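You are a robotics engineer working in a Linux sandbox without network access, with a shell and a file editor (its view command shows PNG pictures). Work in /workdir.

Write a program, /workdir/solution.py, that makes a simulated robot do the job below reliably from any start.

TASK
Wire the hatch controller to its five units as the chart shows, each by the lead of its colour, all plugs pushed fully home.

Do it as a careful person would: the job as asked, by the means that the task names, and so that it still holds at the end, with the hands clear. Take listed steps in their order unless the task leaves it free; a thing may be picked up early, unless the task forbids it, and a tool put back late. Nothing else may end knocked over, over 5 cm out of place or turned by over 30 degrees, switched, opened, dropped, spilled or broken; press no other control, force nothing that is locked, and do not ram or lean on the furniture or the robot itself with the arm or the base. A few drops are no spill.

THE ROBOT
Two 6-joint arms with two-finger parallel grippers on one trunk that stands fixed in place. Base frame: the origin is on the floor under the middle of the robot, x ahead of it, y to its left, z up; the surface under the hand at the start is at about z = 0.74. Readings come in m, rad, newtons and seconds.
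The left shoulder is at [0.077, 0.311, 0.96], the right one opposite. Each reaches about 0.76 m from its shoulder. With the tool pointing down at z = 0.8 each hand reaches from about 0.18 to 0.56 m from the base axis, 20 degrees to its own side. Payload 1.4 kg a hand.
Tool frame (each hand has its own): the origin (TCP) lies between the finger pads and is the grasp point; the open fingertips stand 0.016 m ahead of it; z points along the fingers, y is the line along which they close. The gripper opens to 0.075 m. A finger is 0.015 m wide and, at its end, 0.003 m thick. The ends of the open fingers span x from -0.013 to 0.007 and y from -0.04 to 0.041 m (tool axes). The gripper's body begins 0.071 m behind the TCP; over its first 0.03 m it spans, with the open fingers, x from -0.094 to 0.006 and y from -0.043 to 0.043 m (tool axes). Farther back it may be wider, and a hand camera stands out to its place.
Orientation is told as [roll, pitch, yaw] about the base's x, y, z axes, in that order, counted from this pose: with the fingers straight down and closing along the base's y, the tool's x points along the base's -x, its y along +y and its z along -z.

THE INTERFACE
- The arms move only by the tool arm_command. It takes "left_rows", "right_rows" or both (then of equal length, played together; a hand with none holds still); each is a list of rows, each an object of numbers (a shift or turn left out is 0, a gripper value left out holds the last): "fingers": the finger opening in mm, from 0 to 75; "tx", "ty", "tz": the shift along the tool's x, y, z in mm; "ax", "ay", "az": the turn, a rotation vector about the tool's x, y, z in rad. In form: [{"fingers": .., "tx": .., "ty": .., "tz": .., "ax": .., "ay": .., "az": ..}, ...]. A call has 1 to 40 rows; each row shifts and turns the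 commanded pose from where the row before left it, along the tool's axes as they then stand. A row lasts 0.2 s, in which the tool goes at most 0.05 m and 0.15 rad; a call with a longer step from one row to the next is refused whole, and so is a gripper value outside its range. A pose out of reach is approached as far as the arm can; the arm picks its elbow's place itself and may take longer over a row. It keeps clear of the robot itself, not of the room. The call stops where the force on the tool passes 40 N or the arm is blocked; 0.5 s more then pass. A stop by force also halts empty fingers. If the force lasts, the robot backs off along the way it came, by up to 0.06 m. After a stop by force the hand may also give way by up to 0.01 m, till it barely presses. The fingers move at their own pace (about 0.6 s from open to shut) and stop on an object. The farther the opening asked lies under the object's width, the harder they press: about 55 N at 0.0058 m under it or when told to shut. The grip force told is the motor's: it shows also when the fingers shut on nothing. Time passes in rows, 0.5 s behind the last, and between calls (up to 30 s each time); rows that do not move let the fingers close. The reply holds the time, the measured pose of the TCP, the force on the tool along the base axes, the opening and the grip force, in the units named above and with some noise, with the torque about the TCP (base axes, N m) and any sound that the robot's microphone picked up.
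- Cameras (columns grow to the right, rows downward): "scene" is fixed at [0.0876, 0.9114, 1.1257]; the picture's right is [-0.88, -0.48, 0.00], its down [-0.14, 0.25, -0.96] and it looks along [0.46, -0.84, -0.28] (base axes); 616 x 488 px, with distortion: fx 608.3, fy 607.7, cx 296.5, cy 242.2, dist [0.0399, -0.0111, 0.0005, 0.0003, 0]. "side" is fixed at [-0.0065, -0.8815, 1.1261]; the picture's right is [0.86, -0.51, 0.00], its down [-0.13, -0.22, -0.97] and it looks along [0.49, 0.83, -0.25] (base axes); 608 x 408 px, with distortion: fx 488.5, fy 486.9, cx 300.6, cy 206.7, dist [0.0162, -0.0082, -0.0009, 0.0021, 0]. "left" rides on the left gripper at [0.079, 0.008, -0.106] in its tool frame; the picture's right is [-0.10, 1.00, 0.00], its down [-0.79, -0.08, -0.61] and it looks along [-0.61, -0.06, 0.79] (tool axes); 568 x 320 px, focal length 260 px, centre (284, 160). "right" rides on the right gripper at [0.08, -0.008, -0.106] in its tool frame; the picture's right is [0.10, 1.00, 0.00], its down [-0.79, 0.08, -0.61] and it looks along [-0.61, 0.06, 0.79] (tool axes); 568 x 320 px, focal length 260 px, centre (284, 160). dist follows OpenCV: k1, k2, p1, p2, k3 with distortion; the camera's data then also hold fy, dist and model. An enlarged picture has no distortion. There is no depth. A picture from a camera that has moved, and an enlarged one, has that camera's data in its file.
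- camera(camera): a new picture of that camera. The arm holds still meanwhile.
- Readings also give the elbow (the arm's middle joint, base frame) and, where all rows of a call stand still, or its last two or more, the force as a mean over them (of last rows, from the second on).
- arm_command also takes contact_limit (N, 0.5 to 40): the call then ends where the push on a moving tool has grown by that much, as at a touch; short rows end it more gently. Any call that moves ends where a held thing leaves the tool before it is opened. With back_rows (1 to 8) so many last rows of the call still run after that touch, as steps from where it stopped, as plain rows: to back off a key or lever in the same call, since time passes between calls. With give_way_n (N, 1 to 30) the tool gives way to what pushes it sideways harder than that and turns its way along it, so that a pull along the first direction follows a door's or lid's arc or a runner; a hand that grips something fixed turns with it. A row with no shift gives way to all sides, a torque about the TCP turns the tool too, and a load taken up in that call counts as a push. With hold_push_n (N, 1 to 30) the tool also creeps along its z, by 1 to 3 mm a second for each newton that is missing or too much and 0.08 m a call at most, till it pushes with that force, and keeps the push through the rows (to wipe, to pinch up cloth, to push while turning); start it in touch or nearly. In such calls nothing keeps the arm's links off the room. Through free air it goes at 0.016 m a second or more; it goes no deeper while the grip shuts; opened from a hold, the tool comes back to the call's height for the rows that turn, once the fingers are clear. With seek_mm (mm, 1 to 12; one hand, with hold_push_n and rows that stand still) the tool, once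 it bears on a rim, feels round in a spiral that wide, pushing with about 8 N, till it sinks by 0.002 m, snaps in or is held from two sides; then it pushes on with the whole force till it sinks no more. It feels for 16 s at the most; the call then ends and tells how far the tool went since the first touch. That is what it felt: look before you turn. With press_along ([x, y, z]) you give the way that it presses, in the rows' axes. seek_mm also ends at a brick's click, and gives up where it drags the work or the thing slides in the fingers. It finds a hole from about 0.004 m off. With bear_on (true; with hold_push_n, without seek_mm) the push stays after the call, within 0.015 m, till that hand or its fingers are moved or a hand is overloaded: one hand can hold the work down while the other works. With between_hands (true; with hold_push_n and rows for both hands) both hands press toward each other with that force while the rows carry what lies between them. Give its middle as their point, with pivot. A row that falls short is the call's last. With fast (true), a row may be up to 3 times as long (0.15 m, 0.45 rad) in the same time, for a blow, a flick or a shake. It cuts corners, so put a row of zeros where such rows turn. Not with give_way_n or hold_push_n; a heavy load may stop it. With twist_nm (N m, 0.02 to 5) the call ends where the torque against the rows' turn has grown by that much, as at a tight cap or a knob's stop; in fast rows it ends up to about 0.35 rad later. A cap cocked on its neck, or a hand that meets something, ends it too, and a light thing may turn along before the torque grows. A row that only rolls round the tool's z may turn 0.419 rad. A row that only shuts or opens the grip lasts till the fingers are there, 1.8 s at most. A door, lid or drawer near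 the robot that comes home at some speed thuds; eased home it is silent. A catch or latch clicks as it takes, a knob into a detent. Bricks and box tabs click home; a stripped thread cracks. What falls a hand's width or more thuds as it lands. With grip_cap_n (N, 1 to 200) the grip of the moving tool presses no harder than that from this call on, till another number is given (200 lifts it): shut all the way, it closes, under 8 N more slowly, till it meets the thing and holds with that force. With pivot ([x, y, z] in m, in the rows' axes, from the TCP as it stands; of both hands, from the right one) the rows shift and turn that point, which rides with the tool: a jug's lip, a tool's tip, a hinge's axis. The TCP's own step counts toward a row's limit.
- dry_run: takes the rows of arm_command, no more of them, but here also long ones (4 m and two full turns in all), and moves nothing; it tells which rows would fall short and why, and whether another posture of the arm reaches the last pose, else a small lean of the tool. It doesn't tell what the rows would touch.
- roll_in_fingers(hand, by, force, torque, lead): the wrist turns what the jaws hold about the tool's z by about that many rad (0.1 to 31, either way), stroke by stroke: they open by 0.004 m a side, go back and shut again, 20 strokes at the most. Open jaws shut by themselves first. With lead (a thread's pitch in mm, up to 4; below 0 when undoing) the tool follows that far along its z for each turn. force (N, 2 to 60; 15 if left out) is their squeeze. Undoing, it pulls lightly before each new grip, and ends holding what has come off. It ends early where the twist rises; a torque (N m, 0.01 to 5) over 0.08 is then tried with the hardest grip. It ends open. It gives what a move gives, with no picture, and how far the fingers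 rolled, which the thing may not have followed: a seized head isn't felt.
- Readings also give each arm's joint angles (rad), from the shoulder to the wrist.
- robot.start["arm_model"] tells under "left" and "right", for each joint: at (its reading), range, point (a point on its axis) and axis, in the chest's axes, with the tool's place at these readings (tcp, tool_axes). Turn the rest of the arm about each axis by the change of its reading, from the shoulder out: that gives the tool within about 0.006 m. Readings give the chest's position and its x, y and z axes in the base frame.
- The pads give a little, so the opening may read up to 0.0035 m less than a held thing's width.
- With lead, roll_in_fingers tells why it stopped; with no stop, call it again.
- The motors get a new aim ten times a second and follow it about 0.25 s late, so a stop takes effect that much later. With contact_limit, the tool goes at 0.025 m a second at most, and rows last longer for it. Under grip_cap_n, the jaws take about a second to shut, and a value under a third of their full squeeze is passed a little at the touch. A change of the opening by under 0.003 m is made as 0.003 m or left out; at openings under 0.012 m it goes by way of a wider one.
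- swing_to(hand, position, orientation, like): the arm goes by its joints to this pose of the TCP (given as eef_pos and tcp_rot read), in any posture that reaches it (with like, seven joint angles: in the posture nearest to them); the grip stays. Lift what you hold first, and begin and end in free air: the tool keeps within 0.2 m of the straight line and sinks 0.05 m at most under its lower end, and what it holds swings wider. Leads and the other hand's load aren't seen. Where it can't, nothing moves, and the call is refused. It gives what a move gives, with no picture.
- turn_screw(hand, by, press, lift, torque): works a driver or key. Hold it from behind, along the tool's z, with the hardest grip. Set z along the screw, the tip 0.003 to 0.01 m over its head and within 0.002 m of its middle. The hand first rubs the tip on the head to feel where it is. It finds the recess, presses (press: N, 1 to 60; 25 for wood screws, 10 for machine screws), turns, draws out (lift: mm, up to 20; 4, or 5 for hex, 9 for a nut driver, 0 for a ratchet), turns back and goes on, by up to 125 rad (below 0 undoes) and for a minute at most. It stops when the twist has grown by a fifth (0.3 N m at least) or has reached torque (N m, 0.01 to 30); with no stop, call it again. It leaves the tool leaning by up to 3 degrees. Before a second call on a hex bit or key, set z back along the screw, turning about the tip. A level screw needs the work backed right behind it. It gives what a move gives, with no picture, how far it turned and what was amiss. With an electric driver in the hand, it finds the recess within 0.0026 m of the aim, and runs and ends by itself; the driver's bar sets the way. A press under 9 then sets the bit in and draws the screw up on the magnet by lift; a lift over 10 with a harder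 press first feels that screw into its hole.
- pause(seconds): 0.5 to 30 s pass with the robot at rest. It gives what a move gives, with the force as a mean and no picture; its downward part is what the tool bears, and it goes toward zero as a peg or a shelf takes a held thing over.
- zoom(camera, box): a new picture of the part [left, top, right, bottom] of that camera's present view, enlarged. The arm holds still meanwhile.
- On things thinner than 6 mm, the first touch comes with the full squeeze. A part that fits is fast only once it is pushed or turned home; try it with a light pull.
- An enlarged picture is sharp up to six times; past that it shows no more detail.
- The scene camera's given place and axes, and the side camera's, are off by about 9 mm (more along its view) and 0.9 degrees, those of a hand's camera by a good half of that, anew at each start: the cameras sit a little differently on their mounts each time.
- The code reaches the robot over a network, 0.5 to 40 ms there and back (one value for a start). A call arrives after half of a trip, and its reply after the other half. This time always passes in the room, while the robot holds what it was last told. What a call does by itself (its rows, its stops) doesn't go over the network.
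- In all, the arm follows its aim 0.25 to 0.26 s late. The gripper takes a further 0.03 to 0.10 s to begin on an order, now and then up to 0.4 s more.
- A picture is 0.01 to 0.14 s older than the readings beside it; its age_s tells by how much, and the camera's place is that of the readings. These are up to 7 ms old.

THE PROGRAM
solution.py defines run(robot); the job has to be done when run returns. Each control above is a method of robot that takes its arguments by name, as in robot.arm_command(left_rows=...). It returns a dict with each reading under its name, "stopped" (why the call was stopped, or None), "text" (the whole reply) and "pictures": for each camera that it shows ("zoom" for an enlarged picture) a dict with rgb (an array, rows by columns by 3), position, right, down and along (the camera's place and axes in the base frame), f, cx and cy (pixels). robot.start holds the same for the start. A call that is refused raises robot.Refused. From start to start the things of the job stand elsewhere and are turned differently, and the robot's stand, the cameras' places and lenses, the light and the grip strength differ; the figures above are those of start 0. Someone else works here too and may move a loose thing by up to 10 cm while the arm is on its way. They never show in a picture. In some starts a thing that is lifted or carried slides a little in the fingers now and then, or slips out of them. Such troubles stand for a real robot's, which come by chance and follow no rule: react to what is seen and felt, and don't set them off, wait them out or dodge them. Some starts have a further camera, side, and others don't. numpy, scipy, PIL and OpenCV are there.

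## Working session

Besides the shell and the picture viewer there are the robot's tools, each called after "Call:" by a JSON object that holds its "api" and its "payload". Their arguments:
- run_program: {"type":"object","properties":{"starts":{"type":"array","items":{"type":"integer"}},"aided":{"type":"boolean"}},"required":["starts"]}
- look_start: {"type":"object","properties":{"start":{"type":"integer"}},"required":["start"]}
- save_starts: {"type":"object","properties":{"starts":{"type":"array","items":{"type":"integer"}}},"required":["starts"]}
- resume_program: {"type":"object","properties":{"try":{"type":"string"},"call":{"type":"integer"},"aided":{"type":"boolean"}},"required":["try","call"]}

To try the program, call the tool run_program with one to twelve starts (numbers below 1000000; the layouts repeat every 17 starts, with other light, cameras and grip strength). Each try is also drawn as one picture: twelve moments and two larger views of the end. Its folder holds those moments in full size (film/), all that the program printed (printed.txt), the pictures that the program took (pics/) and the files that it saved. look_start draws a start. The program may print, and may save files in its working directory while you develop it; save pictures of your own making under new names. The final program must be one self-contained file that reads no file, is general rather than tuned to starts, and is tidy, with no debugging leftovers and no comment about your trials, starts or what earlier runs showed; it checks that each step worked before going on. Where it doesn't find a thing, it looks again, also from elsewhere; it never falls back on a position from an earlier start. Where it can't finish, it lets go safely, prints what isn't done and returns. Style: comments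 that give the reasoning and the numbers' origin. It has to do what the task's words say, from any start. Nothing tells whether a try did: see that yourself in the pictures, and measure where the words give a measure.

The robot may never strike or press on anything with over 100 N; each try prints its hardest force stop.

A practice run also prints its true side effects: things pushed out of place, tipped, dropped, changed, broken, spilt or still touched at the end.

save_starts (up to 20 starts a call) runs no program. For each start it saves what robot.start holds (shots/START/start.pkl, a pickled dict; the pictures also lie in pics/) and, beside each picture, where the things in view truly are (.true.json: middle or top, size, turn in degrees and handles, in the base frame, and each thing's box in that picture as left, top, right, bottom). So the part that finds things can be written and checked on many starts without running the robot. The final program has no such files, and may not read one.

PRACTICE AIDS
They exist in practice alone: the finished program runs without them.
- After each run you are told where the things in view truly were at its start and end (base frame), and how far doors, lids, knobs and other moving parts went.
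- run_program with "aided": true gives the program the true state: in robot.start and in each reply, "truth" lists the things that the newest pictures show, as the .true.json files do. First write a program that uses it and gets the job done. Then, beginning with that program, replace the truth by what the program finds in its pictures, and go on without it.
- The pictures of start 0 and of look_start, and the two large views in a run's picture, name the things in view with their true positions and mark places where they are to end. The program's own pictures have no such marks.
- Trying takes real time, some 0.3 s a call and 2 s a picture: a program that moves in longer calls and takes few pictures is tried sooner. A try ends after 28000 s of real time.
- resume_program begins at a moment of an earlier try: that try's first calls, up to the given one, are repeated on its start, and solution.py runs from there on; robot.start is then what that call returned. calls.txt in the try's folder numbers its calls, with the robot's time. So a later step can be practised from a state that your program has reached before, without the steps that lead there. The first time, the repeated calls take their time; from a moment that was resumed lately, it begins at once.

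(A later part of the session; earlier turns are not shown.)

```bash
            self.set_fingers(opening)
            for way in (-1, 1):
                points.append(FINGERTIP * (1, way, 1) + (0, way * self.opening / 2, 0))
                shot = self.enlarge(self.look(False), carry(self.tool, points[-1] - (5 * MM, 0, 5 * MM)), 5)
                rays.append(find_fingertip(shot, mount, points[-1]))
                if rays[-1] is None:
                    return False
        # Four rays fix the camera's three shifts with room to spare, so a false tip shows as a misfit.
        found = np.array(points), np.array(rays), np.full(4, 0.2 * MM / norm(mount[:3, 3]))
        miss, by_point = ray_residuals(mount, *found, 1e3)
        jac = by_point.reshape(-1, 3)
        if np.abs(miss - jac @ np.linalg.lstsq(jac, miss, rcond=None)[0]).max() > 3:
            return False
        self.cal.fingertips[self.side] = found
        self.cal.fit((30, 5, 2))
        return True
EOF
cat > parts/60_grip.py <<'EOF'


# ---------------------------------------------------------------- taking up and laying down a plug

PAD = np.array([1.0, 0, 12.5]) * MM   # where a fingertip that is down on the table meets a grip's side
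# The fingers lean toward the nose by tilt, or toward the cable if backward; they meet the grip back
# from its face and end rise over its underside.
Hold = namedtuple("Hold", "backward tilt back rise")
# To plug in, the fingers must lean and keep back far enough to pass under the boxes' upper edges.
PLUGGING_HOLDS = [Hold(False, tilt * DEG, back * MM, 0.5 * MM)
                  for back in (16, 19, 22, 14) for tilt in (35, 39, 31)]
MOVING_HOLDS = [Hold(backward, tilt * DEG, back * MM, 0.5 * MM)
                for back in (14, 19, 9, 23, 5) for tilt in (10, 0, 20, 28, -12, 35, 41) for backward in (False, True)]
HOVER = 50 * MM     # over a plug, from where the hand camera sees it between the fingers
LEEWAY = 6 * MM     # between each open finger and the grip
CARRY = 60 * MM     # over the table: above the plugs that are home, yet no height to fall from


def holding(plug, hold):
    """The tool's pose in the plug's frame."""
    tool = tool_pose((0, 0, 0), np.pi * hold.backward, hold.tilt)
    lowest = carry(tool, np.array([(6, 0, 17), (-1, 0, 17)]) * MM)[:, 2].min()
    return pose((-hold.back - carry(tool, PAD)[0], 0, hold.rise - plug.height / 2 - lowest)) @ tool


def cable_in_the_way(table, plug, place, hold):
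    """The share of the ground on which the fingers come down and shut that cables cover."""
    beside = [(x * MM - hold.back, way * (plug.width / 2 + y * MM), 2.5 * MM - plug.height / 2)
              for x in range(-6, 7, 2) for y in (4, 6, 8, 10) for way in (-1, 1)]
    return table.cables(carry(place, beside), PLUGS).mean()


def choose_hold(arm, plug, place, holds, spare=0.12):
    """The first of the holds with the least cable in the way that the arm can take, and that share."""
    cable = {back: cable_in_the_way(arm.table, plug, place, holds[0]._replace(back=back))
             for back in {hold.back for hold in holds}}
    for hold in sorted(holds, key=lambda h: round(cable[h.back], 1)):
        tools = [raised(place @ holding(plug, hold), height) for height in np.linspace(0, HOVER, 4)]
        _, roll, stretch = arm.posture(tools[0])
        if (abs(roll) < 2.3 and stretch < 1.03 and arm.clearance(tools, plug.width + 2 * LEEWAY) > 50 * MM * spare
                and all(arm.reach(tool, spare) is not None for tool in (tools[0], tools[-1]))):
            return hold, cable[hold.back]
    return None, 1.0


def look_closely(arm, plug, expected):
    """Where a plug lies, by the camera of the hand over it."""
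    look, spot = arm.look_at_panel(), carry(expected, plug.middle)
    arm.learn(look)
    view = arm.table.view(look, arm.enlarge(look, spot, 3))
    place, share, count = fit_plug(plug, expected, [view], LYING, (5, 3, 2, 1, 0.6))
    trace("close", plug.colour, round(share, 2), count, (inverse(expected) @ place)[:3, 3] / MM, view=view, plug=plug, place=place)
    if share > 0.7 and count > 50:
        return place, view
    for other in sorted(thick_spots(view, plug), key=lambda s: norm(s - spot)):
        place = recognise(view, plug, other) if norm(other - spot) < 30 * MM else None
        if place is not None:
            return place, view
    raise Hindered(f"the {plug.colour} plug is no longer where it was")


def take(arm, plug, place, hold):
    """Shut the fingers on a plug's grip and lift it; gives the plug's pose in the tool's frame."""
    opening, relative = plug.width + 2 * LEEWAY, holding(plug, hold)
    arm.travel(raised(place @ relative, HOVER), fingers=opening)
    seen, view = look_closely(arm, plug, place)
    if distance(place, seen) > TURN_LEVER * 20 * DEG or norm((seen - place)[:3, 3]) > 15 * MM:
        raise Hindered(f"the {plug.colour} plug lies otherwise than it seemed")
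    arm.move(raised(seen @ relative, HOVER / 2), step=STEADY)
    place, view = look_closely(arm, plug, seen)
    if norm((seen - place)[:3, 3]) > LEEWAY:
        raise Hindered(f"the {plug.colour} plug has moved")
    arm.move(place @ relative, step=SLOW, touching=True)
    trace("down", (inverse(place) @ arm.tool @ inverse(relative))[:3, 3] / MM)
    arm.set_fingers(0)
    trace("width", arm.opening / MM)
    if not has_grip(arm, plug):
        arm.set_fingers(opening)
        raise Hindered(f"the fingers didn't shut on the {plug.colour} grip alone")
    held = inverse(relative)   # the fingers have centred the plug and turned it their way
    held[[0, 2], 3] = (inverse(arm.tool) @ place)[[0, 2], 3]
    return held


def has_grip(arm, plug):
    """The pads give by up to 3.5 mm; a cable alone reads 5 mm at most, one beside the grip 3 mm more than it."""
    return -3.5 * MM < arm.opening - plug.width < 0.8 * MM


def lift(arm, held):
    """Up, and a little toward the cable, in case that is taut."""
    place = arm.tool @ held
    arm.move(pose((arm.cal.table + CARRY - place[2, 3]) * UP - 10 * MM * place[:3, 0]) @ arm.tool, step=STEADY)


def bring(arm, plug, held, goal):
    """Carry the held plug to over a goal; from behind the row it goes round the end, so that its cable does."""
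    table, start = arm.table, arm.tool @ held
    (depth, goal_depth), (right, goal_right) = table.across([start[:3, 3], goal[:3, 3]])
    beside = np.sign(right) * max(abs(right), ROW_END + 45 * MM)
    corners = [(depth, right)]
    if depth < 30 * MM and (depth < 0 or abs(right) > ROW_END):
        corners += [(depth, beside)] * int(abs(beside - right) > 10 * MM)
        corners += [(max(goal_depth, 0.12), beside)] * int(abs(goal_right) < ROW_END + 30 * MM)
    corners = np.array(corners + [(goal_depth, goal_right)])
    run = np.cumsum(norm(np.diff(corners, axis=0)) + 1e-6)
    swing = sum(arm.posture(goal @ inverse(held))[:2]) - sum(arm.posture(arm.tool)[:2])
    tools = [pose(table.spot(*corner, CARRY), turn(UP * swing * (share - 1)) @ goal[:3, :3]) @ inverse(held)
             for corner, share in zip(corners[1:], run / run[-1])]
    arm.travel(*[tool for tool in tools[:-1] if arm.reach(tool) is not None], tools[-1], step=0.028)
    if not has_grip(arm, plug):
        raise Hindered(f"the {plug.colour} plug has slipped out")


def lay_down(arm, plug, held, goal):
    arm.learn(arm.look_at_panel())
    goal = raised(goal, arm.cal.table + plug.height / 2 + MM - goal[2, 3])
    arm.move(raised(goal, 10 * MM) @ inverse(held), goal @ inverse(held), step=STEADY, touching=True)
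    arm.set_fingers(plug.width + 2 * LEEWAY)
EOF
cat > parts/70_plugging.py <<'EOF'


# ---------------------------------------------------------------- plugging in

# Doubt of a held plug's pose: the fingers fix its side position, yaw and roll, but it can slide and pitch.
HELD = (1.5 * MM, 0.5 * MM, 0.8 * MM, 0.6 * DEG, 3.5 * DEG, 1.2 * DEG)
# Doubt of the pose of a plug in a socket: only its depth is open.
SEATED = (5 * MM, 0.3 * MM, 0.2 * MM, 0.6 * DEG, 0.6 * DEG, 0.6 * DEG)
# Pushes (N): one that only seats the nose, one that drives it some way in if it has found the hole,
# and those that send it home. Push fits need up to 24 N; the arm stops at a reading of 40 N.
TOUCH, PROBE, HOME_PUSHES = 5, 13, (24, 28)


def measure_held(arm, plug, held):
    """The plug's pose in the tool's frame, by sight."""
    look = arm.look(False)
    shot = arm.enlarge(look, carry(arm.tool @ held, plug.middle), 4.5)
    view = View(shot, arm.camera, np.zeros(shot.grey.shape, np.uint8), arm.cal.table)
    place, share, count = fit_plug(plug, arm.tool @ held, [view], HELD)
    trace("held", plug.colour, six(inverse(arm.tool @ held) @ place), round(share, 2), count, arm.opening / MM, view=view, plug=plug, place=place, tool=arm.tool, held=held, opening=arm.opening)
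    return inverse(arm.tool) @ place


def nose_offset(arm, plug, held, name):
    """Where the tip of the held plug is in the socket's frame, by sight of the panel."""
    look = arm.look_at_panel()
    if not arm.cal.place(look):
        raise Hindered(f"the surroundings of {name} are not to be seen")
    return carry(inverse(arm.cal.socket(name)) @ arm.cal.tool(look) @ held, (plug.nose, 0, 0))


def push(arm, held, name, force, advance):
    """Push along the socket's axis, following the plug by advance, and ease off; gives what was heard.

    The joints are springs, so a force is commanded as the aims that it would take. It rises and falls
    within one call, since a call that ends under load counts as blocked.
    """
    socket, start = arm.cal.socket(name), arm.tool
    rising = np.linspace(0, 1, 7)[1:]
    course = [(share, TOUCH + (force - TOUCH) * share) for share in rising] + [(1, force)] * 2
    course += [(1, force + (TOUCH - force) * share) for share in rising]
    return arm.send([arm.strained(pose(socket[:3, 0] * advance * share) @ start, socket[:3, 3], socket[:3, 0] * load)
                     for share, load in course])


def enter(arm, plug, held, name):
    """Bring the nose into the hole; gives the plug's pose in the hand and how deep the nose is."""
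    def facing(gap):
        return arm.cal.socket(name) @ pose((-plug.nose - gap, *bias)) @ inverse(held)

    bias = np.zeros(2)
    arm.move(facing(30 * MM), step=STEADY)
    # The holes take a nose from about 1.2 mm off. If it meets the front, neighbouring places are tried.
    for offset in np.array([(0, 0), (0, 0), (0, 1.5), (0, -1.5), (1.3, 0), (-1.3, 0), (0, 3), (0, -3)]) * MM:
        arm.learn(arm.look_at_panel())
        held = measure_held(arm, plug, held)
        if arm.clearance([facing(-plug.nose)], arm.opening) < 0:
            raise Hindered(f"the {plug.colour} plug has slid too far in the fingers")
        # A slow, steady approach keeps every joint sliding; small corrections would stick and jump.
        arm.move(facing(12 * MM), step=SLOW)
        arm.learn(arm.look_at_panel())
        arm.move(facing(3 * MM), step=SLOW)
        before = nose_offset(arm, plug, held, name)
        arm.move(facing(-5 * MM), step=SLOW, touching=True)
        socket = arm.cal.socket(name)
        arm.send([arm.strained(arm.tool, socket[:3, 3], socket[:3, 0] * TOUCH)])
        touched = nose_offset(arm, plug, held, name)
        heard = push(arm, held, name, PROBE, 2 * MM)
        probed = nose_offset(arm, plug, held, name)
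        trace("enter", name, bias / MM, before / MM, touched / MM, probed / MM, heard)
        if probed[0] > 4.5 * MM or probed[0] > max(touched[0] + 1.3 * MM, 1.5 * MM):
            return held, probed[0], heard
        bias += 0.7 * (offset - touched[1:])
        arm.move(pose(-10 * MM * socket[:3, 0]) @ arm.tool, facing(24 * MM), step=0.01)
    raise Hindered(f"the {plug.colour} plug doesn't go into {name}")


def seated_depth(arm, look, plug, name):
    """How far the plug in a socket stands out from home, or None if no plug is seen there."""
    socket = arm.cal.socket(name)
    middle = carry(socket, plug.middle)
    shot = arm.enlarge(look, middle, min(norm(arm.camera[:3, 3] - middle) / 0.04, 6))
    view = arm.table.view(look, shot, blocks=[])
    place, share, count = fit_plug(plug, socket, [view], SEATED, (5, 3, 2, 1, 0.6))
    trace("seated", name, six(inverse(socket) @ place), round(share, 2), count, view=view, plug=plug, place=place)
    return -(inverse(socket) @ place)[0, 3] if share > 0.35 and count > 30 else None


def plug_in(arm, plug, held, name):
    """Push the held plug home and let go of it."""
    bring(arm, plug, held, arm.cal.socket(name) @ pose((-plug.nose - 30 * MM, 0, 0)))
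    held, depth, heard = enter(arm, plug, held, name)
    for force in HOME_PUSHES:
        heard += push(arm, held, name, force, max(plug.nose - depth, 0))
        depth = nose_offset(arm, plug, held, name)[0]
        trace("pushed", force, (depth - plug.nose) / MM, heard)
        if "snap" in heard:
            break
    arm.send([arm.q + arm.sag])
    arm.set_fingers(plug.width + 2 * LEEWAY)
    arm.move(pose((-3 * MM, 0, HOVER)) @ arm.tool, step=STEADY)
    look = arm.look_at_panel()
    arm.learn(look)
    short = seated_depth(arm, look, plug, name)
    if short is None or short > 1.5 * MM:
        raise Hindered(f"the {plug.colour} plug isn't home in {name}")
    arm.table.home.add(name)
EOF
cat > parts/80_job.py <<'EOF'


# ---------------------------------------------------------------- the job

# The wiring chart: each lead's colour and the two sockets that it joins.
WIRING = {"white": ("LAMP", "port 3"), "green": ("SENSOR", "port 2"), "red": ("MOTOR", "port 1"),
          "yellow": ("port 5", "SCREEN"), "blue": ("port 4", "READER")}
# The task leaves the order free. In this one no finished lead comes to lie over the plugs that wait
# in front of the row, and those are gone before yellow and red are brought across from its ends.
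ORDER = ("port 4", "LAMP", "port 3", "SENSOR", "port 2", "READER", "SCREEN", "port 5", "MOTOR", "port 1")
LANE = 0.17      # before the fronts: clear of most loops of finished leads, and still well on the table
SLACK = 0.27     # two plugs of a lead (0.4 m) can be this far apart before one turns or drags the other
# Where the hand cameras look from: x, y outward, z of the TCP, yaw outward and tilt in degrees.
PARK = (0.24, 0.43, 0.98, -20, 2)
LOOKOUTS = [(0.45, 0.42, 0.95, -12, 5), (0.28, 0.10, 0.96, -10, 0), (0.46, 0.49, 0.92, -55, 5),
            (0.30, 0.50, 0.96, 30, 0), (0.25, 0.14, 0.90, -30, -15), (0.28, 0.30, 0.96, 0, 0)]
PLAIN_GROUND = [(0.30, 0.42, 0.85, 20, 0), (0.27, 0.36, 0.85, 0, 0), (0.33, 0.48, 0.85, 40, 0),
                (0.28, 0.45, 0.82, -30, 0), (0.30, 0.25, 0.82, 60, 0)]
PANEL_VIEWS = [(0.33, 0.13, 0.92, -8, 35), (0.36, -0.05, 0.86, 0, 30), (0.35, 0.20, 0.86, 15, 45),
               (0.36, 0.24, 0.85, -25, 20), (0.36, 0.33, 0.83, -5, 35)]


def station(arm, x, y, z, yaw, tilt):
    return tool_pose((x, arm.outward * y, z), arm.outward * yaw * DEG, tilt * DEG)


def lead_of(name):
    """A socket's plug, the socket at its lead's other end, and 1 if it is the right one of the two, else -1."""
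    colour, ends = next(item for item in WIRING.items() if name in item[1])
    other = ends[1 - ends.index(name)]
    return PLUGS[colour], other, np.sign(SOCKETS[name][0] - SOCKETS[other][0])


class Job:
    def __init__(self, robot):
        self.cal = Calibration(robot.start)
        self.table = Table(self.cal)
        adrift = set()
        self.arms = [Arm(robot, self.table, side, adrift) for side in SIDES]
        self.load = None   # the arm that has a plug, the plug, and its pose in the tool's frame

    def survey(self):
        """Calibrate each arm by looks at its own fingertips and, from several sides, at the panel."""
        for arm in self.arms:
            arm.move(station(arm, *PARK))
        for arm in self.arms:
            for place in PLAIN_GROUND:
                arm.move(station(arm, *place), fingers=60 * MM)
                if arm.measure_fingertips():
                    break
            found = False
            for place in PANEL_VIEWS:
                arm.move(station(arm, *place), fingers=20 * MM)
                look = arm.look()
                ahead = (self.cal.panel[0, 3], arm.tool[1, 3], self.cal.panel[2, 3])
                row = arm.frame.pixels(carry(inverse(arm.camera), ahead))[1]
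                for share in (0.25, 0.75):
                    arm.crop(look, np.array([share * arm.frame.size[0], row]), 2)
                found = found or self.cal.add_first(look) > 0
                if found:
                    self.cal.add(look)
                    trace("survey", arm.side, arm.learn(look))
            arm.move(station(arm, *PARK), fingers=WIDE_OPEN)
            if not found:
                raise Hindered(f"the {arm.side} camera doesn't find the controller")
        for arm in self.arms:
            self.overlook(arm, blocks=self.table.blocks()[:len(BOXES)])
        self.table.find_chart()
        trace("panel", self.cal.values[24:27] / MM, self.cal.values[27] / DEG, "chart", self.table.chart, self.cal.fingertips.keys())

    def overlook(self, arm, blocks=None):
        """All that a hand camera sees, in four enlarged pictures that overlap by a plug's length."""
        look = arm.look()
        shots = [arm.crop(look, arm.frame.size * corner, 1.8) for corner in product((0, 1), repeat=2)]
        arm.learn(look)
        views = [self.table.view(look, shot, blocks) for shot in shots]
        self.table.views += views
        return look, views

    def scan(self, arm, plug, places):
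        """Add the loose plugs of a lead that an arm sees to those found so far."""
        look, views = self.overlook(arm)
        tried = []
        for spot in (spot for view in views for spot in thick_spots(view, plug)):
            known = tried + [carry(place, plug.middle) for place in places]
            in_reach = min(norm((spot - a.chain.points[0])[:2]) for a in self.arms) < 0.72
            if in_reach and all(norm(spot - other) > 15 * MM for other in known):
                tried.append(spot)
                place = recognise(self.table.view(look, arm.enlarge(look, spot, 6)), plug, spot)
                if place is not None and all(norm(carry(place - p, plug.middle)) > 10 * MM for p in places):
                    places.append(place)
        return sum(view.leads[plug.colour].sum() for view in views)

    def find(self, plug, count):
        """The poses of a lead's loose plugs. Looks from other places too while some are missing."""
        self.table.views, places = [], []
        seen = {arm: self.scan(arm, plug, places) for arm in self.arms}
        for pair in zip(LOOKOUTS[::2], LOOKOUTS[1::2]):
            for arm in sorted(self.arms, key=seen.get, reverse=True):
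                for lookout in pair:
                    if len(places) < count:
                        arm.travel(station(arm, *lookout))
                        self.scan(arm, plug, places)
                self.park(arm)
        if not places:
            raise Hindered(f"no loose {plug.colour} plug is to be seen")
        return places

    def park(self, arm):
        if distance(arm.tool, station(arm, *PARK)) > 0.03:
            low = self.cal.table + CARRY - arm.tool[2, 3]
            if low > 0:
                arm.move(raised(arm.tool, low), step=STEADY)
            arm.travel(station(arm, *PARK))
            arm.set_fingers(WIDE_OPEN)

    def pluggers(self, name):
        """The arms that can push a plug into a socket, the nearer first. The elbow must stay bent."""
        tool = self.cal.socket(name) @ holding(lead_of(name)[0], PLUGGING_HOLDS[0])
        arms = sorted(self.arms, key=lambda arm: arm.posture(tool)[2])
        return [arm for arm in arms if arm is arms[0] or arm.posture(tool)[2] < 0.93]

    def places_to_lay(self, plug, mate):
        """Poses on the table in front of the row and beside it, and what their surroundings cost."""
        cell = 3 * MM
        depth, right = np.meshgrid(np.arange(-0.12, LANE + 0.05, cell), np.arange(-0.52, 0.52, cell))
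        ground = self.table.spot(depth, right, 2.5 * MM)
        taken = self.table.cables(ground, [colour for colour in PLUGS if colour != plug.colour])
        if mate is not None:
            taken |= norm(ground - carry(mate, plug.middle)) < 30 * MM
        room = cv2.distanceTransform((~taken).astype(np.uint8), cv2.DIST_L2, 0) * cell
        ground, room, depth, right = (a[::5, ::5] for a in (ground, room, depth, right))
        fit = (depth < LANE + 5 * MM) & (np.abs(right) < 0.47) & (self.table.clearance(ground) > 50 * MM)
        turns = np.array([level_pose((0, 0, 0), yaw) @ pose(-plug.middle) for yaw in np.arange(0, 360, 10) * DEG])
        places = np.tile(turns, (fit.sum(), 1, 1, 1))
        places[..., :3, 3] += ground[fit][:, None] + (plug.height / 2 - 2.5 * MM) * UP
        crowding = 8 * np.maximum(35 * MM - room[fit], 0)
        return places.reshape(-1, 4, 4), np.repeat(crowding, len(turns))

    def best_move(self, plug, place, end, mate, wish):
        """How a plug is best laid down elsewhere: (what that gains, arm, hold, goal), or None.

        wish tells the cost of places by depth, right and heading, counted as a distance (m). The right
        end of a lead (end = 1) turns by way of pointing right and the left one of pointing left, or its
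        cable would be twisted once round.
        """
        def unwound(poses):
            return wrap(tool_yaw(poses) + end * np.pi / 2) - end * np.pi / 2

        def cost(poses):
            return wish(*self.table.across((poses @ np.r_[plug.middle, 1])[..., :3]), unwound(poses))

        goals, crowding = self.places_to_lay(plug, mate)
        gains, moves = cost(place) - cost(goals) - crowding, []
        for arm, backward in product(self.arms, (False, True)):
            hold, cable = choose_hold(arm, plug, place, [h for h in MOVING_HOLDS if h.backward == backward])
            if hold is None:
                continue
            tools = goals @ holding(plug, hold)
            bearing, roll, stretch = arm.posture(tools)
            swing = bearing + roll - sum(arm.posture(place @ holding(plug, hold))[:2])
            likely = np.flatnonzero((np.abs(roll) < 1.95) & (stretch < 0.98)
                                    & (np.abs(swing - unwound(goals) + unwound(place)) < np.pi))
            for i in likely[np.argsort(-gains[likely])][:300]:
                if arm.reach(tools[i], 0.12) is not None and arm.clearance([tools[i]], 30 * MM) > 12 * MM:
                    moves.append((gains[i] - 0.1 * cable, arm, hold, goals[i]))
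                    break
        return max(moves, key=lambda move: move[0], default=None)

    def pick_up(self, arm, plug, place, hold):
        held = take(arm, plug, place, hold)
        self.load = arm, plug, held
        lift(arm, held)
        return held

    def shift(self, plug, place, move):
        gain, arm, hold, goal = move
        trace("SHIFT", plug.colour, arm.side, where(self, place), "->", where(self, goal), round(gain, 3), show(hold))
        held = self.pick_up(arm, plug, place, hold)
        bring(arm, plug, held, goal)
        lay_down(arm, plug, held, goal)
        self.load = None

    def advance(self, name):
        """Look, and do the next thing toward having a socket's plug home."""
        plug, other, end = lead_of(name)
        socket_right = SOCKETS[name][0] * MM
        places = self.find(plug, 1 if other in self.table.home else 2)
        places.sort(key=lambda place: -end * self.table.across(place[:3, 3])[1])   # so the ends never cross
        place, leash = places[0], np.inf
        mate = places[-1] if len(places) > 1 else None
        if other in self.table.home:
            mate, leash = self.cal.socket(other), 0.34
        here = np.array(self.table.across(carry(place, plug.middle)))
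        there = here if mate is None else np.array(self.table.across(carry(mate, plug.middle)))

        def strain(depth, right, anchor, length):
            return 3 * np.maximum(np.hypot(depth - anchor[0], right - anchor[1]) - length, 0)

        if mate is not None and other not in self.table.home:
            if norm(there - (0.03, socket_right)) > SLACK and there[0] < 0.10:
                # The other plug will be dragged along, and could catch on a box: it comes out first.
                leash = SLACK
                outside = there[1] if there[0] > 0 and abs(there[1]) < ROW_END else np.sign(there[1]) * 0.44
                move = self.best_move(plug, mate, -end, place, lambda depth, right, yaw: (
                    np.hypot(depth - LANE + 0.01, 0.7 * (right - outside)) + 0.03 * np.abs(yaw - end * 70 * DEG)
                    + strain(depth, right, here, SLACK)))
                if move and self.table.across(carry(move[3], plug.middle))[0] > there[0] + 25 * MM:
                    return self.shift(plug, mate, move)
            elif end * (socket_right - there[1]) < 30 * MM and abs(socket_right - there[1]) < 0.2 and name == ORDER[0]:
                # The other plug has to wait, and would be buried under the next leads: it goes to its own side.
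                move = self.best_move(plug, mate, -end, place, lambda depth, right, yaw: (
                    np.hypot(depth - 0.07, right - socket_right + end * 0.06) + 0.05 * np.abs(yaw)
                    + (end * (socket_right - right) < 40 * MM)))
                if move and move[0] > 0.5:
                    return self.shift(plug, mate, move)
        pluggers = self.pluggers(name)
        choices = [(*choose_hold(arm, plug, place, PLUGGING_HOLDS), arm) for arm in pluggers]
        hold, cable, arm = min(choices, key=lambda choice: round(choice[1], 1))
        if hold is None or cable > 0.25 or leash == SLACK:
            base = np.array(self.table.across(pluggers[0].chain.points[0]))
            move = self.best_move(plug, place, end, mate, lambda depth, right, yaw: (
                strain(depth, right, base, 0.40) / 2 + strain(depth, right, there, leash) + 0.04 * np.abs(yaw)
                + 0.3 * np.abs(depth - LANE) + 0.05 * np.abs(right - socket_right)))
            if move and (hold is None or cable > 0.25 or move[0] > 0.05):
                return self.shift(plug, place, move)
        if hold is None:
            raise Hindered(f"the {plug.colour} plug lies where no hand can take it")
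        trace("PLUG", name, plug.colour, arm.side, where(self, place), show(hold), round(cable, 2))
        plug_in(arm, plug, self.pick_up(arm, plug, place, hold), name)
        self.load = None

    def clear_hands(self):
        """Lay down what a hand still holds, and park both arms."""
        if self.load:
            (arm, plug, held), self.load = self.load, None
            arm.anchor()
            if has_grip(arm, plug):
                place = arm.tool @ held
                arm.move(pose(-25 * MM * place[:3, 0]) @ arm.tool, step=0.01, touching=True)
                goals, crowding = self.places_to_lay(plug, None)
                costs = crowding + norm((goals - place)[:, :3, 3]) + 0.1 * np.abs(wrap(tool_yaw(goals) - heading(place)))
                goal = next(goals[i] for i in np.argsort(costs) if arm.reach(goals[i] @ inverse(held), 0.12) is not None)
                bring(arm, plug, held, goal)
                lay_down(arm, plug, held, goal)
            arm.set_fingers(plug.width + 2 * LEEWAY)
        for arm in self.arms:
            self.park(arm)

    def attempt(self, step, *arguments):
        try:
            step(*arguments)
            return True
        except Hindered as trouble:
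            print(f"Trying anew: {trouble}.")
            return False

    def wire(self):
        self.survey()
        for name in ORDER:
            for _ in range(8):
                if name not in self.table.home:
                    self.attempt(self.advance, name)
                    any(self.attempt(self.clear_hands) for _ in range(3))
        print("home:", sorted(self.table.home))


def run(robot):
    Job(robot).wire()
EOF
cat > dev/logwrap.py <<'EOF'


import pickle as _pickle, time as _time, traceback as _tb
np.set_printoptions(precision=2, suppress=True, linewidth=200)
_out = open('out.txt', 'w'); say = print; _L = None
def print(*a, **k): say(*a, **k, file=_out, flush=True)
def notes(o): return [t for t in o['text'].split('\n') if not t.startswith(('left_', 'right_', 'chest', 'time_s', 'head pan', 'left joints', 'right joints', 'stops so far', 'heard: snap'))]
def six(T): return np.r_[T[:3, 3] / MM, turn_vector(T[:3, :3]) / DEG]
def where(job, T): return '(d%d u%d %d°)' % (*(np.array(job.table.across(carry(T, (-0.014, 0, 0)))) / MM), heading(T) / DEG)
def show(h): return '%s t%d b%d r%.1f' % ('back' if h.backward else 'fwd', round(h.tilt / DEG), round(h.back / MM), h.rise / MM)
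def _png(a): return cv2.imencode('.png', a)[1]
def trace(*a, **k):
    i = ''
    if k:
        v = k.pop('view', None); i = '#%d' % len(_L.extra)
        if v is not None: k.update(camera=v.camera, hidden=_png(v.hidden), table=v.table, call=v.shot.call)
        if 'plug' in k: k['plug'] = k['plug'].colour
        _L.extra.append(dict(k, kind=a[0]))
    print('%4d %5.0f %s%s' % (len(_L.log), _L.now, '' if a[0].isupper() else '   ', ' '.join('%.2f' % x if isinstance(x, float) else str(x) for x in a)), i)
_shot_init = Shot.__init__
def _init(s, p): _shot_init(s, p); s.call = p.get('call')
Shot.__init__ = _init
class Log:
    def __init__(s, r): s.r = r; s.log = []; s.start = r.start; s.Refused = r.Refused; s.tag = ''; s.extra = []; s.now = 0
    def __getattr__(s, n):
        f = getattr(s.r, n)
        def g(**k):
            t = _time.time(); o = f(**k); s.now = o.get('time_s', s.now)
            d = {a: b for a, b in o.items() if a != 'pictures'}
            for p in o.get('pictures', {}).values(): p['call'] = len(s.log)
            d['pictures'] = {c: dict(p, rgb=cv2.imencode('.jpg', p['rgb'], [cv2.IMWRITE_JPEG_QUALITY, 97, cv2.IMWRITE_JPEG_SAMPLING_FACTOR, cv2.IMWRITE_JPEG_SAMPLING_FACTOR_444])[1]) for c, p in o.get('pictures', {}).items()}
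            s.log.append((n, k, d, _time.time() - t, s.tag))
            if n in ('arm_command', 'swing_to') and notes(o): trace('NOTE', notes(o))
            return o
        return g
    def dump(s):
        _pickle.dump((s.start, s.log), open('log.pkl', 'wb')); _pickle.dump(s.extra, open('extra.pkl', 'wb'))
_run = run
def run(robot):
    global _L
    _L = Log(robot); t = _time.time()
    try: main(_L)
    except Exception: print(_tb.format_exc()[-1200:]); say('EXC')
    finally: _L.dump(); print('real', round(_time.time() - t), 'cpu', round(_time.process_time()))
EOF
echo "main = _run" > dev/main.py; dev/build.sh dev/main.py; python -c "import cv2; print(cv2.__version__, cv2.IMWRITE_JPEG_SAMPLING_FACTOR_444)"; cd /tmp && python -c "
import sys; sys.path.insert(0,'/workdir'); import solution"; python -m pyflakes /workdir/solution.py
```

```text
4.12.0 1118481
python3.13: No module named pyflakes
```

Call:
{"api": "run_program", "payload": {"starts": [0,3,7,10], "aided": true}}

```text
start 0: the program ran to its end; ended at 747 s after 1242 calls; force stops 0; side effects: none; picture: runs/011_start0/film.png
truly, at the start (base frame, m): red lead middle [0.741, -0.307, 0.743]; red plug middle [0.621, -0.303, 0.746], turned 119.0 degrees; red plug middle [0.65, -0.356, 0.746], turned 119.0 degrees; green lead middle [0.275, -0.258, 0.742]; green plug middle [0.371, -0.203, 0.746], turned -75.0 degrees; green plug middle [0.386, -0.26, 0.746], turned -75.0 degrees; white lead middle [0.287, 0.197, 0.742]; white plug middle [0.376, 0.253, 0.746], turned -75.0 degrees; white plug middle [0.395, 0.197, 0.746], turned -74.0 degrees; yellow lead middle [0.736, 0.397, 0.743]; yellow plug middle [0.633, 0.437, 0.747], turned 84.0 degrees; yellow plug middle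 [0.627, 0.378, 0.747], turned 84.0 degrees; blue lead middle [0.299, 0.0, 0.742]; blue plug middle [0.399, 0.035, 0.745], turned -84.0 degrees; blue plug middle [0.407, -0.023, 0.745], turned -87.0 degrees
truly, at the end (base frame, m): red lead middle [0.373, 0.096, 0.756]; red plug middle [0.49, 0.076, 0.778], turned -90.0 degrees; red plug middle [0.49, 0.15, 0.778], turned -90.0 degrees; green lead middle [0.38, 0.12, 0.754]; green plug middle [0.492, 0.222, 0.778], turned -90.0 degrees; green plug middle [0.492, 0.038, 0.778], turned -90.0 degrees; white lead middle [0.39, 0.152, 0.753]; white plug middle [0.49, 0.3, 0.778], turned -90.0 degrees; white plug middle [0.49, 0.0, 0.778], turned -90.0 degrees; yellow lead middle [0.403, 0.282, 0.745]; yellow plug middle [0.361, 0.186, 0.752], turned 105.0 degrees; yellow plug middle [0.49, 0.21, 0.747], turned -148.0 degrees; blue lead middle [0.385, -0.159, 0.753]; blue plug middle [0.489, -0.038, 0.778], turned -90.0 degrees; blue plug middle [0.489, -0.295, 0.778], turned -90.0 degrees

start 3: the program ran to its end; ended at 800 s after 1326 calls; force stops 1, the hardest at 40 N; side effects: none; picture: runs/011_start3/film.png
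truly, at the start (base frame, m): red lead middle [0.504, -0.538, 0.743]; red plug middle [0.438, -0.451, 0.746], turned 54.0 degrees; red plug middle [0.402, -0.499, 0.746], turned 54.0 degrees; green lead middle [0.28, -0.229, 0.742]; green plug middle [0.361, -0.153, 0.746], turned -62.0 degrees; green plug middle [0.389, -0.206, 0.746], turned -62.0 degrees; white lead middle [0.275, 0.243, 0.743]; white plug middle [0.378, 0.21, 0.746], turned -124.0 degrees; white plug middle [0.345, 0.16, 0.746], turned -124.0 degrees; yellow lead middle [0.625, 0.382, 0.743]; yellow plug middle [0.522, 0.424, 0.747], turned 83.0 degrees; yellow plug middle [0.515, 0.365, 0.747], turned 83.0 degrees; blue lead middle [0.296, 0.043, 0.742]; blue plug middle [0.404, 0.06, 0.745], turned -97.0 degrees; blue plug middle [0.397, 0.0, 0.745], turned -97.0 degrees
truly, at the end (base frame, m): red lead middle [0.378, 0.003, 0.775]; red plug middle [0.44, 0.1, 0.778], turned -91.0 degrees; red plug middle [0.44, 0.026, 0.778], turned -90.0 degrees; green lead middle [0.336, 0.069, 0.754]; green plug middle [0.442, 0.172, 0.778], turned -89.0 degrees; green plug middle [0.442, -0.012, 0.778], turned -90.0 degrees; white lead middle [0.318, 0.056, 0.743]; white plug middle [0.401, 0.172, 0.747], turned -37.0 degrees; white plug middle [0.338, 0.1, 0.747], turned -11.0 degrees; yellow lead middle [0.327, -0.06, 0.75]; yellow plug middle [0.199, 0.106, 0.747], turned 28.0 degrees; yellow plug middle [0.441, -0.23, 0.778], turned -90.0 degrees; blue lead middle [0.337, -0.206, 0.752]; blue plug middle [0.439, -0.088, 0.778], turned -90.0 degrees; blue plug middle [0.439, -0.345, 0.778], turned -90.0 degrees

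start 7: the program ran to its end; ended at 657 s after 1286 calls; force stops 5, the hardest at 50 N; side effects: none; picture: runs/011_start7/film.png
truly, at the start (base frame, m): red lead middle [0.708, -0.474, 0.743]; red plug middle [0.632, -0.395, 0.746], turned 60.0 degrees; red plug middle [0.602, -0.447, 0.746], turned 60.0 degrees; green lead middle [0.294, -0.176, 0.742]; green plug middle [0.396, -0.129, 0.746], turned -81.0 degrees; green plug middle [0.405, -0.188, 0.746], turned -81.0 degrees; white lead middle [0.278, 0.303, 0.743]; white plug middle [0.385, 0.321, 0.746], turned -96.0 degrees; white plug middle [0.379, 0.261, 0.746], turned -96.0 degrees; yellow lead middle [0.747, 0.363, 0.743]; yellow plug middle [0.664, 0.353, 0.747], turned 85.0 degrees; yellow plug middle [0.659, 0.293, 0.747], turned 85.0 degrees; blue lead middle [0.264, 0.017, 0.742]; blue plug middle [0.372, 0.008, 0.745], turned -111.0 degrees; blue plug middle [0.351, -0.049, 0.745], turned -111.0 degrees; wiring chart middle [0.664, 0.028, 0.873], turned -94.0 degrees
truly, at the end (base frame, m): red lead middle [0.306, -0.058, 0.749]; red plug middle [0.44, 0.076, 0.778], turned 89.0 degrees; red plug middle [0.295, -0.274, 0.747], turned -30.0 degrees; green lead middle [0.36, -0.263, 0.744]; green plug middle [0.327, -0.195, 0.746], turned -72.0 degrees; green plug middle [0.377, -0.303, 0.746], turned 116.0 degrees; white lead middle [0.306, -0.408, 0.747]; white plug middle [0.325, -0.219, 0.747], turned -49.0 degrees; white plug middle [0.273, -0.465, 0.747], turned 61.0 degrees; yellow lead middle [0.747, 0.363, 0.743]; yellow plug middle [0.664, 0.353, 0.747], turned 85.0 degrees; yellow plug middle [0.659, 0.293, 0.747], turned 85.0 degrees; blue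 lead middle [0.32, -0.196, 0.754]; blue plug middle [0.437, -0.042, 0.779], turned -77.0 degrees; blue plug middle [0.373, -0.27, 0.75], turned 29.0 degrees

start 10: the program ran to its end; ended at 1740 s after 2856 calls; force stops 0; side effects: wire green a on the floor; wire green b on the floor; picture: runs/011_start10/film.png
truly, at the start (base frame, m): red lead middle [0.688, -0.248, 0.743]; red plug middle [0.574, -0.211, 0.746], turned 102.0 degrees; red plug middle [0.586, -0.269, 0.746], turned 101.0 degrees; green lead middle [0.27, -0.187, 0.742]; green plug middle [0.381, -0.179, 0.746], turned -102.0 degrees; green plug middle [0.369, -0.237, 0.746], turned -102.0 degrees; white lead middle [0.295, 0.379, 0.743]; white plug middle [0.401, 0.353, 0.746], turned -120.0 degrees; white plug middle [0.372, 0.301, 0.746], turned -120.0 degrees; yellow lead middle [0.619, 0.459, 0.743]; yellow plug middle [0.51, 0.479, 0.747], turned 95.0 degrees; yellow plug middle [0.515, 0.419, 0.747], turned 95.0 degrees; blue lead middle [0.297, 0.008, 0.742]; blue plug middle [0.403, -0.013, 0.745], turned -117.0 degrees; blue plug middle [0.376, -0.066, 0.745], turned -117.0 degrees
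truly, at the end (base frame, m): red lead middle [0.4, -0.37, 0.743]; red plug middle [0.538, -0.234, 0.747], turned -34.0 degrees; red plug middle [0.255, -0.301, 0.747], turned 67.0 degrees; green lead middle [0.206, 0.345, 0.003]; green plug middle [0.04, 0.31, 0.006], turned 99.0 degrees; green plug middle [0.14, 0.403, 0.006], turned 78.0 degrees; white lead middle [0.339, 0.201, 0.753]; white plug middle [0.44, 0.35, 0.778], turned -90.0 degrees; white plug middle [0.44, 0.05, 0.778], turned -90.0 degrees; yellow lead middle [0.357, 0.261, 0.745]; yellow plug middle [0.348, 0.137, 0.748], turned 77.0 degrees; yellow plug middle [0.439, 0.255, 0.747], turned -133.0 degrees; blue lead middle [0.335, -0.115, 0.753]; blue plug middle [0.439, 0.012, 0.778], turned -89.0 degrees; blue plug middle [0.44, -0.245, 0.778], turned -90.0 degrees
```

```bash
cd /workdir; cut -c1-170 runs/011_start0/out.txt | grep -v -E "survey|close|down|width|held" | head -120
```

```text
  68    44    panel [506.38  14.83 774.42] 1.79 chart 24.00 dict_keys(['left', 'right']) 
  74    44    recognise blue [ 0.4  -0.01  0.74] [(0.99, 77), (0.25, 18)] #0
  80    44    recognise blue [0.4  0.05 0.74] [(1.0, 142), (0.84, 96)] #1
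  80    44 SHIFT blue right (d95 u25 5°) -> (d75 u95 0°) 1.06 fwd t10 b23 r0.5 
 105    65    recognise blue [ 0.43 -0.08  0.74] [(0.99, 75), (0.22, 15)] #4
 111    65    recognise blue [0.4  0.05 0.74] [(1.0, 134), (0.86, 92)] #5
 111    65 SHIFT blue left (d103 u-35 14°) -> (d165 u35 0°) 0.12 fwd t10 b23 r0.5 
 136    86    recognise blue [ 0.34 -0.03  0.74] [(0.99, 152), (0.82, 102)] #8
 148    89    recognise blue [ 0.43 -0.08  0.74] [(1.0, 181), (0.79, 116)] #9
 150    92 PLUG port 4 blue right (d165 u38 -1°) fwd t35 b16 r0.5 0.12 
 179   113    enter port 4 [0. 0.] [-2.84  0.27  0.54] [1.07 0.77 0.12] [3.99 0.05 0.04]  
 182   117    pushed 24 0.15 snap 
 188   120    seated port 4 [ 0.41 -0.15 -0.1   0.15  0.32 -0.09] 1.00 122 #13
 196   125    recognise white [0.18 0.34 0.74] [(0.31, 40), (0.39, 44)] #14
 197   125    recognise white [0.16 0.25 0.74] [(0.45, 66), (0.32, 46)] #15
 198   125    recognise white [0.16 0.23 0.74] [(0.33, 41), (0.4, 43)] #16
 199   125    recognise white [0.37 0.26 0.74] [(1.0, 123), (0.81, 91)] #17
 200   125    recognise white [ 0.25 -0.07  0.74] [(0.35, 34), (0.33, 38)] #18
 206   125    recognise white [ 0.18 -0.11  0.74] [(0.32, 34), (0.2, 19)] #19
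 207   125    recognise white [0.21 0.04 0.74] [(0.36, 34), (0.29, 33)] #20
 208   125    recognise white [0.39 0.21 0.74] [(0.77, 102), (0.43, 46)] #21
 208   125 PLUG LAMP white left (d127 u-252 16°) fwd t35 b16 r0.5 0.00 
 237   147    enter LAMP [0. 0.] [-3.28 -2.05  0.48] [0.94 0.3  0.68] [2.32 0.35 0.67]  
 238   149 NOTE ['stopped in row 10 (left hand): the arm was blocked; the commanded pose is now the measured one'] 
Trying anew: stopped in row 10 (left hand): the arm was blocked; the commanded pose is now the measured one.
 241   152 NOTE ['heard: pop'] 
 256   162    recognise white [0.18 0.33 0.74] [(0.3, 39), (0.37, 42)] #25
 257   162    recognise white [0.16 0.25 0.74] [(0.45, 65), (0.33, 41)] #26
 258   162    recognise white [0.44 0.31 0.74] [(1.0, 115), (0.87, 86)] #27
 259   162    recognise white [ 0.25 -0.08  0.74] [(0.35, 34), (0.31, 34)] #28
 260   162    recognise white [ 0.36 -0.22  0.74] [(0.5, 67), (0.37, 55)] #29
 261   162    recognise white [0.72 0.22 0.74] [(0.71, 32), (0.64, 32)] #30
 267   162    recognise white [ 0.18 -0.12  0.74] [(0.18, 20), (0.21, 21)] #31
 268   162    recognise white [ 0.18 -0.1   0.74] [(0.33, 35), (0.3, 36)] #32
 269   162    recognise white [0.21 0.05 0.74] [(0.56, 32), (0.36, 36)] #33
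 270   162    recognise white [0.4  0.22 0.74] [(0.7, 108), (0.58, 80)] #34
 270   162 PLUG LAMP white left (d57 u-293 0°) fwd t35 b16 r0.5 0.00 
 299   184    enter LAMP [0. 0.] [-3.58  0.46  0.5 ] [0.31 0.61 0.72] [3.24 0.56 0.63]  
 300   186 NOTE ['stopped in row 9 (left hand): the arm was blocked; the commanded pose is now the measured one'] 
Trying anew: stopped in row 9 (left hand): the arm was blocked; the commanded pose is now the measured one.
 303   189 NOTE ['heard: pop'] 
 318   200    recognise white [0.18 0.33 0.74] [(0.32, 41), (0.36, 41)] #38
 319   200    recognise white [0.16 0.24 0.74] [(0.46, 67), (0.33, 48)] #39
 320   200    recognise white [0.16 0.23 0.74] [(0.33, 41), (0.35, 38)] #40
 321   200    recognise white [0.44 0.3  0.74] [(1.0, 115), (0.86, 85)] #41
 322   200    recognise white [ 0.25 -0.07  0.74] [(0.34, 34), (0.3, 34)] #42
 323   200    recognise white [0.71 0.22 0.74] [(0.71, 32), (0.63, 32)] #43
 329   200    recognise white [ 0.26 -0.35  0.74] [(0.28, 32), (0.35, 45)] #44
 330   200    recognise white [0.21 0.05 0.74] [(0.36, 35), (0.36, 34)] #45
 331   200    recognise white [0.4  0.22 0.74] [(0.65, 101), (0.54, 74)] #46
 331   200 PLUG LAMP white left (d57 u-292 0°) fwd t35 b16 r0.5 0.00 
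 360   221    enter LAMP [0. 0.] [-2.71 -0.77  1.26] [0.36 0.47 0.83] [2.71 0.51 0.86]  
 361   224 NOTE ['stopped in row 9 (left hand): the arm was blocked; the commanded pose is now the measured one'] 
Trying anew: stopped in row 9 (left hand): the arm was blocked; the commanded pose is now the measured one.
 364   227 NOTE ['heard: pop'] 
 379   237    recognise white [0.18 0.34 0.74] [(0.37, 42), (0.33, 43)] #50
 380   237    recognise white [0.16 0.25 0.74] [(0.44, 64), (0.31, 39)] #51
 381   237    recognise white [0.44 0.31 0.74] [(0.98, 113), (0.84, 83)] #52
 382   237    recognise white [ 0.25 -0.07  0.74] [(0.36, 35), (0.3, 34)] #53
 383   237    recognise white [0.73 0.22 0.74] [(0.71, 32), (0.63, 32)] #54
 389   237    recognise white [ 0.18 -0.11  0.74] [(0.33, 35), (0.29, 35)] #55
 390   237    recognise white [0.21 0.05 0.74] [(0.52, 33), (0.34, 34)] #56
 391   237    recognise white [0.4  0.22 0.74] [(0.68, 107), (0.43, 58)] #57
 391   237 PLUG LAMP white left (d55 u-293 0°) fwd t35 b16 r0.5 0.00 
 420   258    enter LAMP [0. 0.] [-2.13 -0.72  0.03] [1.26 0.69 0.8 ] [3.49 0.68 0.7 ]  
 423   262    pushed 24 -1.25 snap 
 429   265    seated LAMP [-0.75  0.17 -0.02 -0.01 -0.17 -0.29] 0.84 92 #61
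 437   269    recognise white [0.17 0.34 0.74] [(0.31, 40), (0.37, 42)] #62
 438   269    recognise white [0.16 0.25 0.74] [(0.32, 40), (0.45, 64)] #63
 439   269    recognise white [ 0.25 -0.07  0.74] [(0.34, 33), (0.31, 34)] #64
 440   269    recognise white [0.73 0.22 0.74] [(0.78, 31), (0.71, 32)] #65
 446   269    recognise white [ 0.18 -0.11  0.74] [(0.35, 37), (0.19, 18)] #66
 447   269    recognise white [ 0.35 -0.22  0.74] [(0.28, 27), (0.26, 29)] #67
 448   269    recognise white [0.21 0.05 0.74] [(0.25, 17), (0.34, 33)] #68
 449   269    recognise white [0.4  0.22 0.74] [(0.65, 102), (0.39, 52)] #69
 449   269 PLUG port 3 white left (d99 u-201 -15°) fwd t35 b16 r0.5 0.00 
 478   292    enter port 3 [0. 0.] [-2.24  0.2   0.3 ] [ 1.6  -0.01  0.32] [ 4.41 -0.03  0.27]  
 481   295    pushed 24 -0.47 snap 
 487   298    seated port 3 [-0.11 -0.03  0.2  -0.01  0.25  0.52] 0.95 104 #73
 495   304    recognise green [ 0.37 -0.2   0.74] [(0.96, 140), (0.7, 99)] #74
 496   304    recognise green [ 0.39 -0.25  0.74] [(0.86, 127), (0.69, 96)] #75
 501   304 SHIFT green right (d132 u214 23°) -> (d105 u-84 0°) 0.26 fwd t10 b14 r0.5 
 528   329    recognise green [ 0.39 -0.23  0.74] [(1.0, 96), (0.97, 84)] #78
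 534   329    recognise green [0.4  0.09 0.74] [(0.92, 101), (0.81, 78)] #79
 534   329 PLUG SENSOR green left (d104 u-84 27°) fwd t35 b22 r0.5 0.23 
 563   352    enter SENSOR [0. 0.] [-2.29  0.22 -0.1 ] [ 3.74 -0.04 -0.04] [ 8.73 -0.02  0.04]  
 566   355    pushed 24 0.91 snap 
 572   358    seated SENSOR [-0.06  0.02 -0.11  0.01  0.14  0.23] 1.00 103 #83
 580   362    recognise green [ 0.35 -0.15  0.74] [(0.99, 106), (0.95, 90)] #84
 586   362    recognise green [ 0.35 -0.14  0.74] [(0.99, 104), (0.78, 91)] #85
 586   362 PLUG port 2 green left (d152 u166 -88°) fwd t35 b16 r0.5 0.00 
 615   389    enter port 2 [0. 0.] [-3.13  0.17  0.91] [ 3.85 -0.04 -0.08] [ 9.34 -0.05 -0.14]  
 618   392    pushed 24 0.98 snap 
 624   395    seated port 2 [ 0.13 -0.05 -0.15 -0.06 -0.37  0.12] 0.98 103 #89
 643   403    recognise blue [ 0.44 -0.08  0.74] [(1.0, 154), (0.75, 123)] #90
 645   407 SHIFT blue right (d67 u91 -40°) -> (d165 u290 0°) 0.10 fwd t20 b5 r0.5 
 670   427    recognise blue [ 0.35 -0.28  0.74] [(0.98, 65), (0.93, 41)] #93
 675   427 PLUG READER blue right (d166 u291 -58°) fwd t35 b16 r0.5 0.00 
 704   451    enter READER [0. 0.] [-3.26  0.31  1.36] [1.55 0.15 0.1 ] [3.94 0.2  0.08]  
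 707   454    pushed 24 0.11 snap 
 713   458    seated READER [ 0.32  0.14 -0.11  0.07  0.29 -0.05] 1.00 122 #97
 721   462    recognise yellow [0.63 0.39 0.74] [(0.82, 76), (0.69, 81)] #98
 733   465    recognise yellow [0.63 0.45 0.74] [(1.0, 102), (0.79, 104)] #99
 735   468 SHIFT yellow left (d-132 u-437 175°) -> (d135 u-429 110°) 0.30 back t28 b14 r0.5 
 758   490    recognise yellow [0.36 0.43 0.74] [(0.97, 109), (0.73, 103)] #102
 759   490    recognise yellow [0.52 0.36 0.74] [(1.0, 63), (0.74, 61)] #103
Trying anew: the yellow plug lies where no hand can take it.
 770   490    recognise yellow [0.36 0.43 0.74] [(0.97, 109), (0.73, 103)] #104
 771   490    recognise yellow [0.52 0.36 0.74] [(1.0, 63), (0.74, 61)] #105
Trying anew: the yellow plug lies where no hand can take it.
 782   490    recognise yellow [0.36 0.43 0.74] [(0.97, 109), (0.72, 102)] #106
 783   490    recognise yellow [0.52 0.36 0.74] [(1.0, 63), (0.74, 61)] #107
Trying anew: the yellow plug lies where no hand can take it.
 794   490    recognise yellow [0.36 0.43 0.74] [(0.97, 109), (0.73, 103)] #108
 795   490    recognise yellow [0.52 0.36 0.74] [(1.0, 63), (0.74, 61)] #109
Trying anew: the yellow plug lies where no hand can take it.
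 806   490    recognise yellow [0.36 0.43 0.74] [(0.97, 109), (0.72, 102)] #110
 807   490    recognise yellow [0.52 0.36 0.74] [(1.0, 63), (0.74, 61)] #111
Trying anew: the yellow plug lies where no hand can take it.
 818   490    recognise yellow [0.36 0.43 0.74] [(0.97, 109), (0.72, 102)] #112
```

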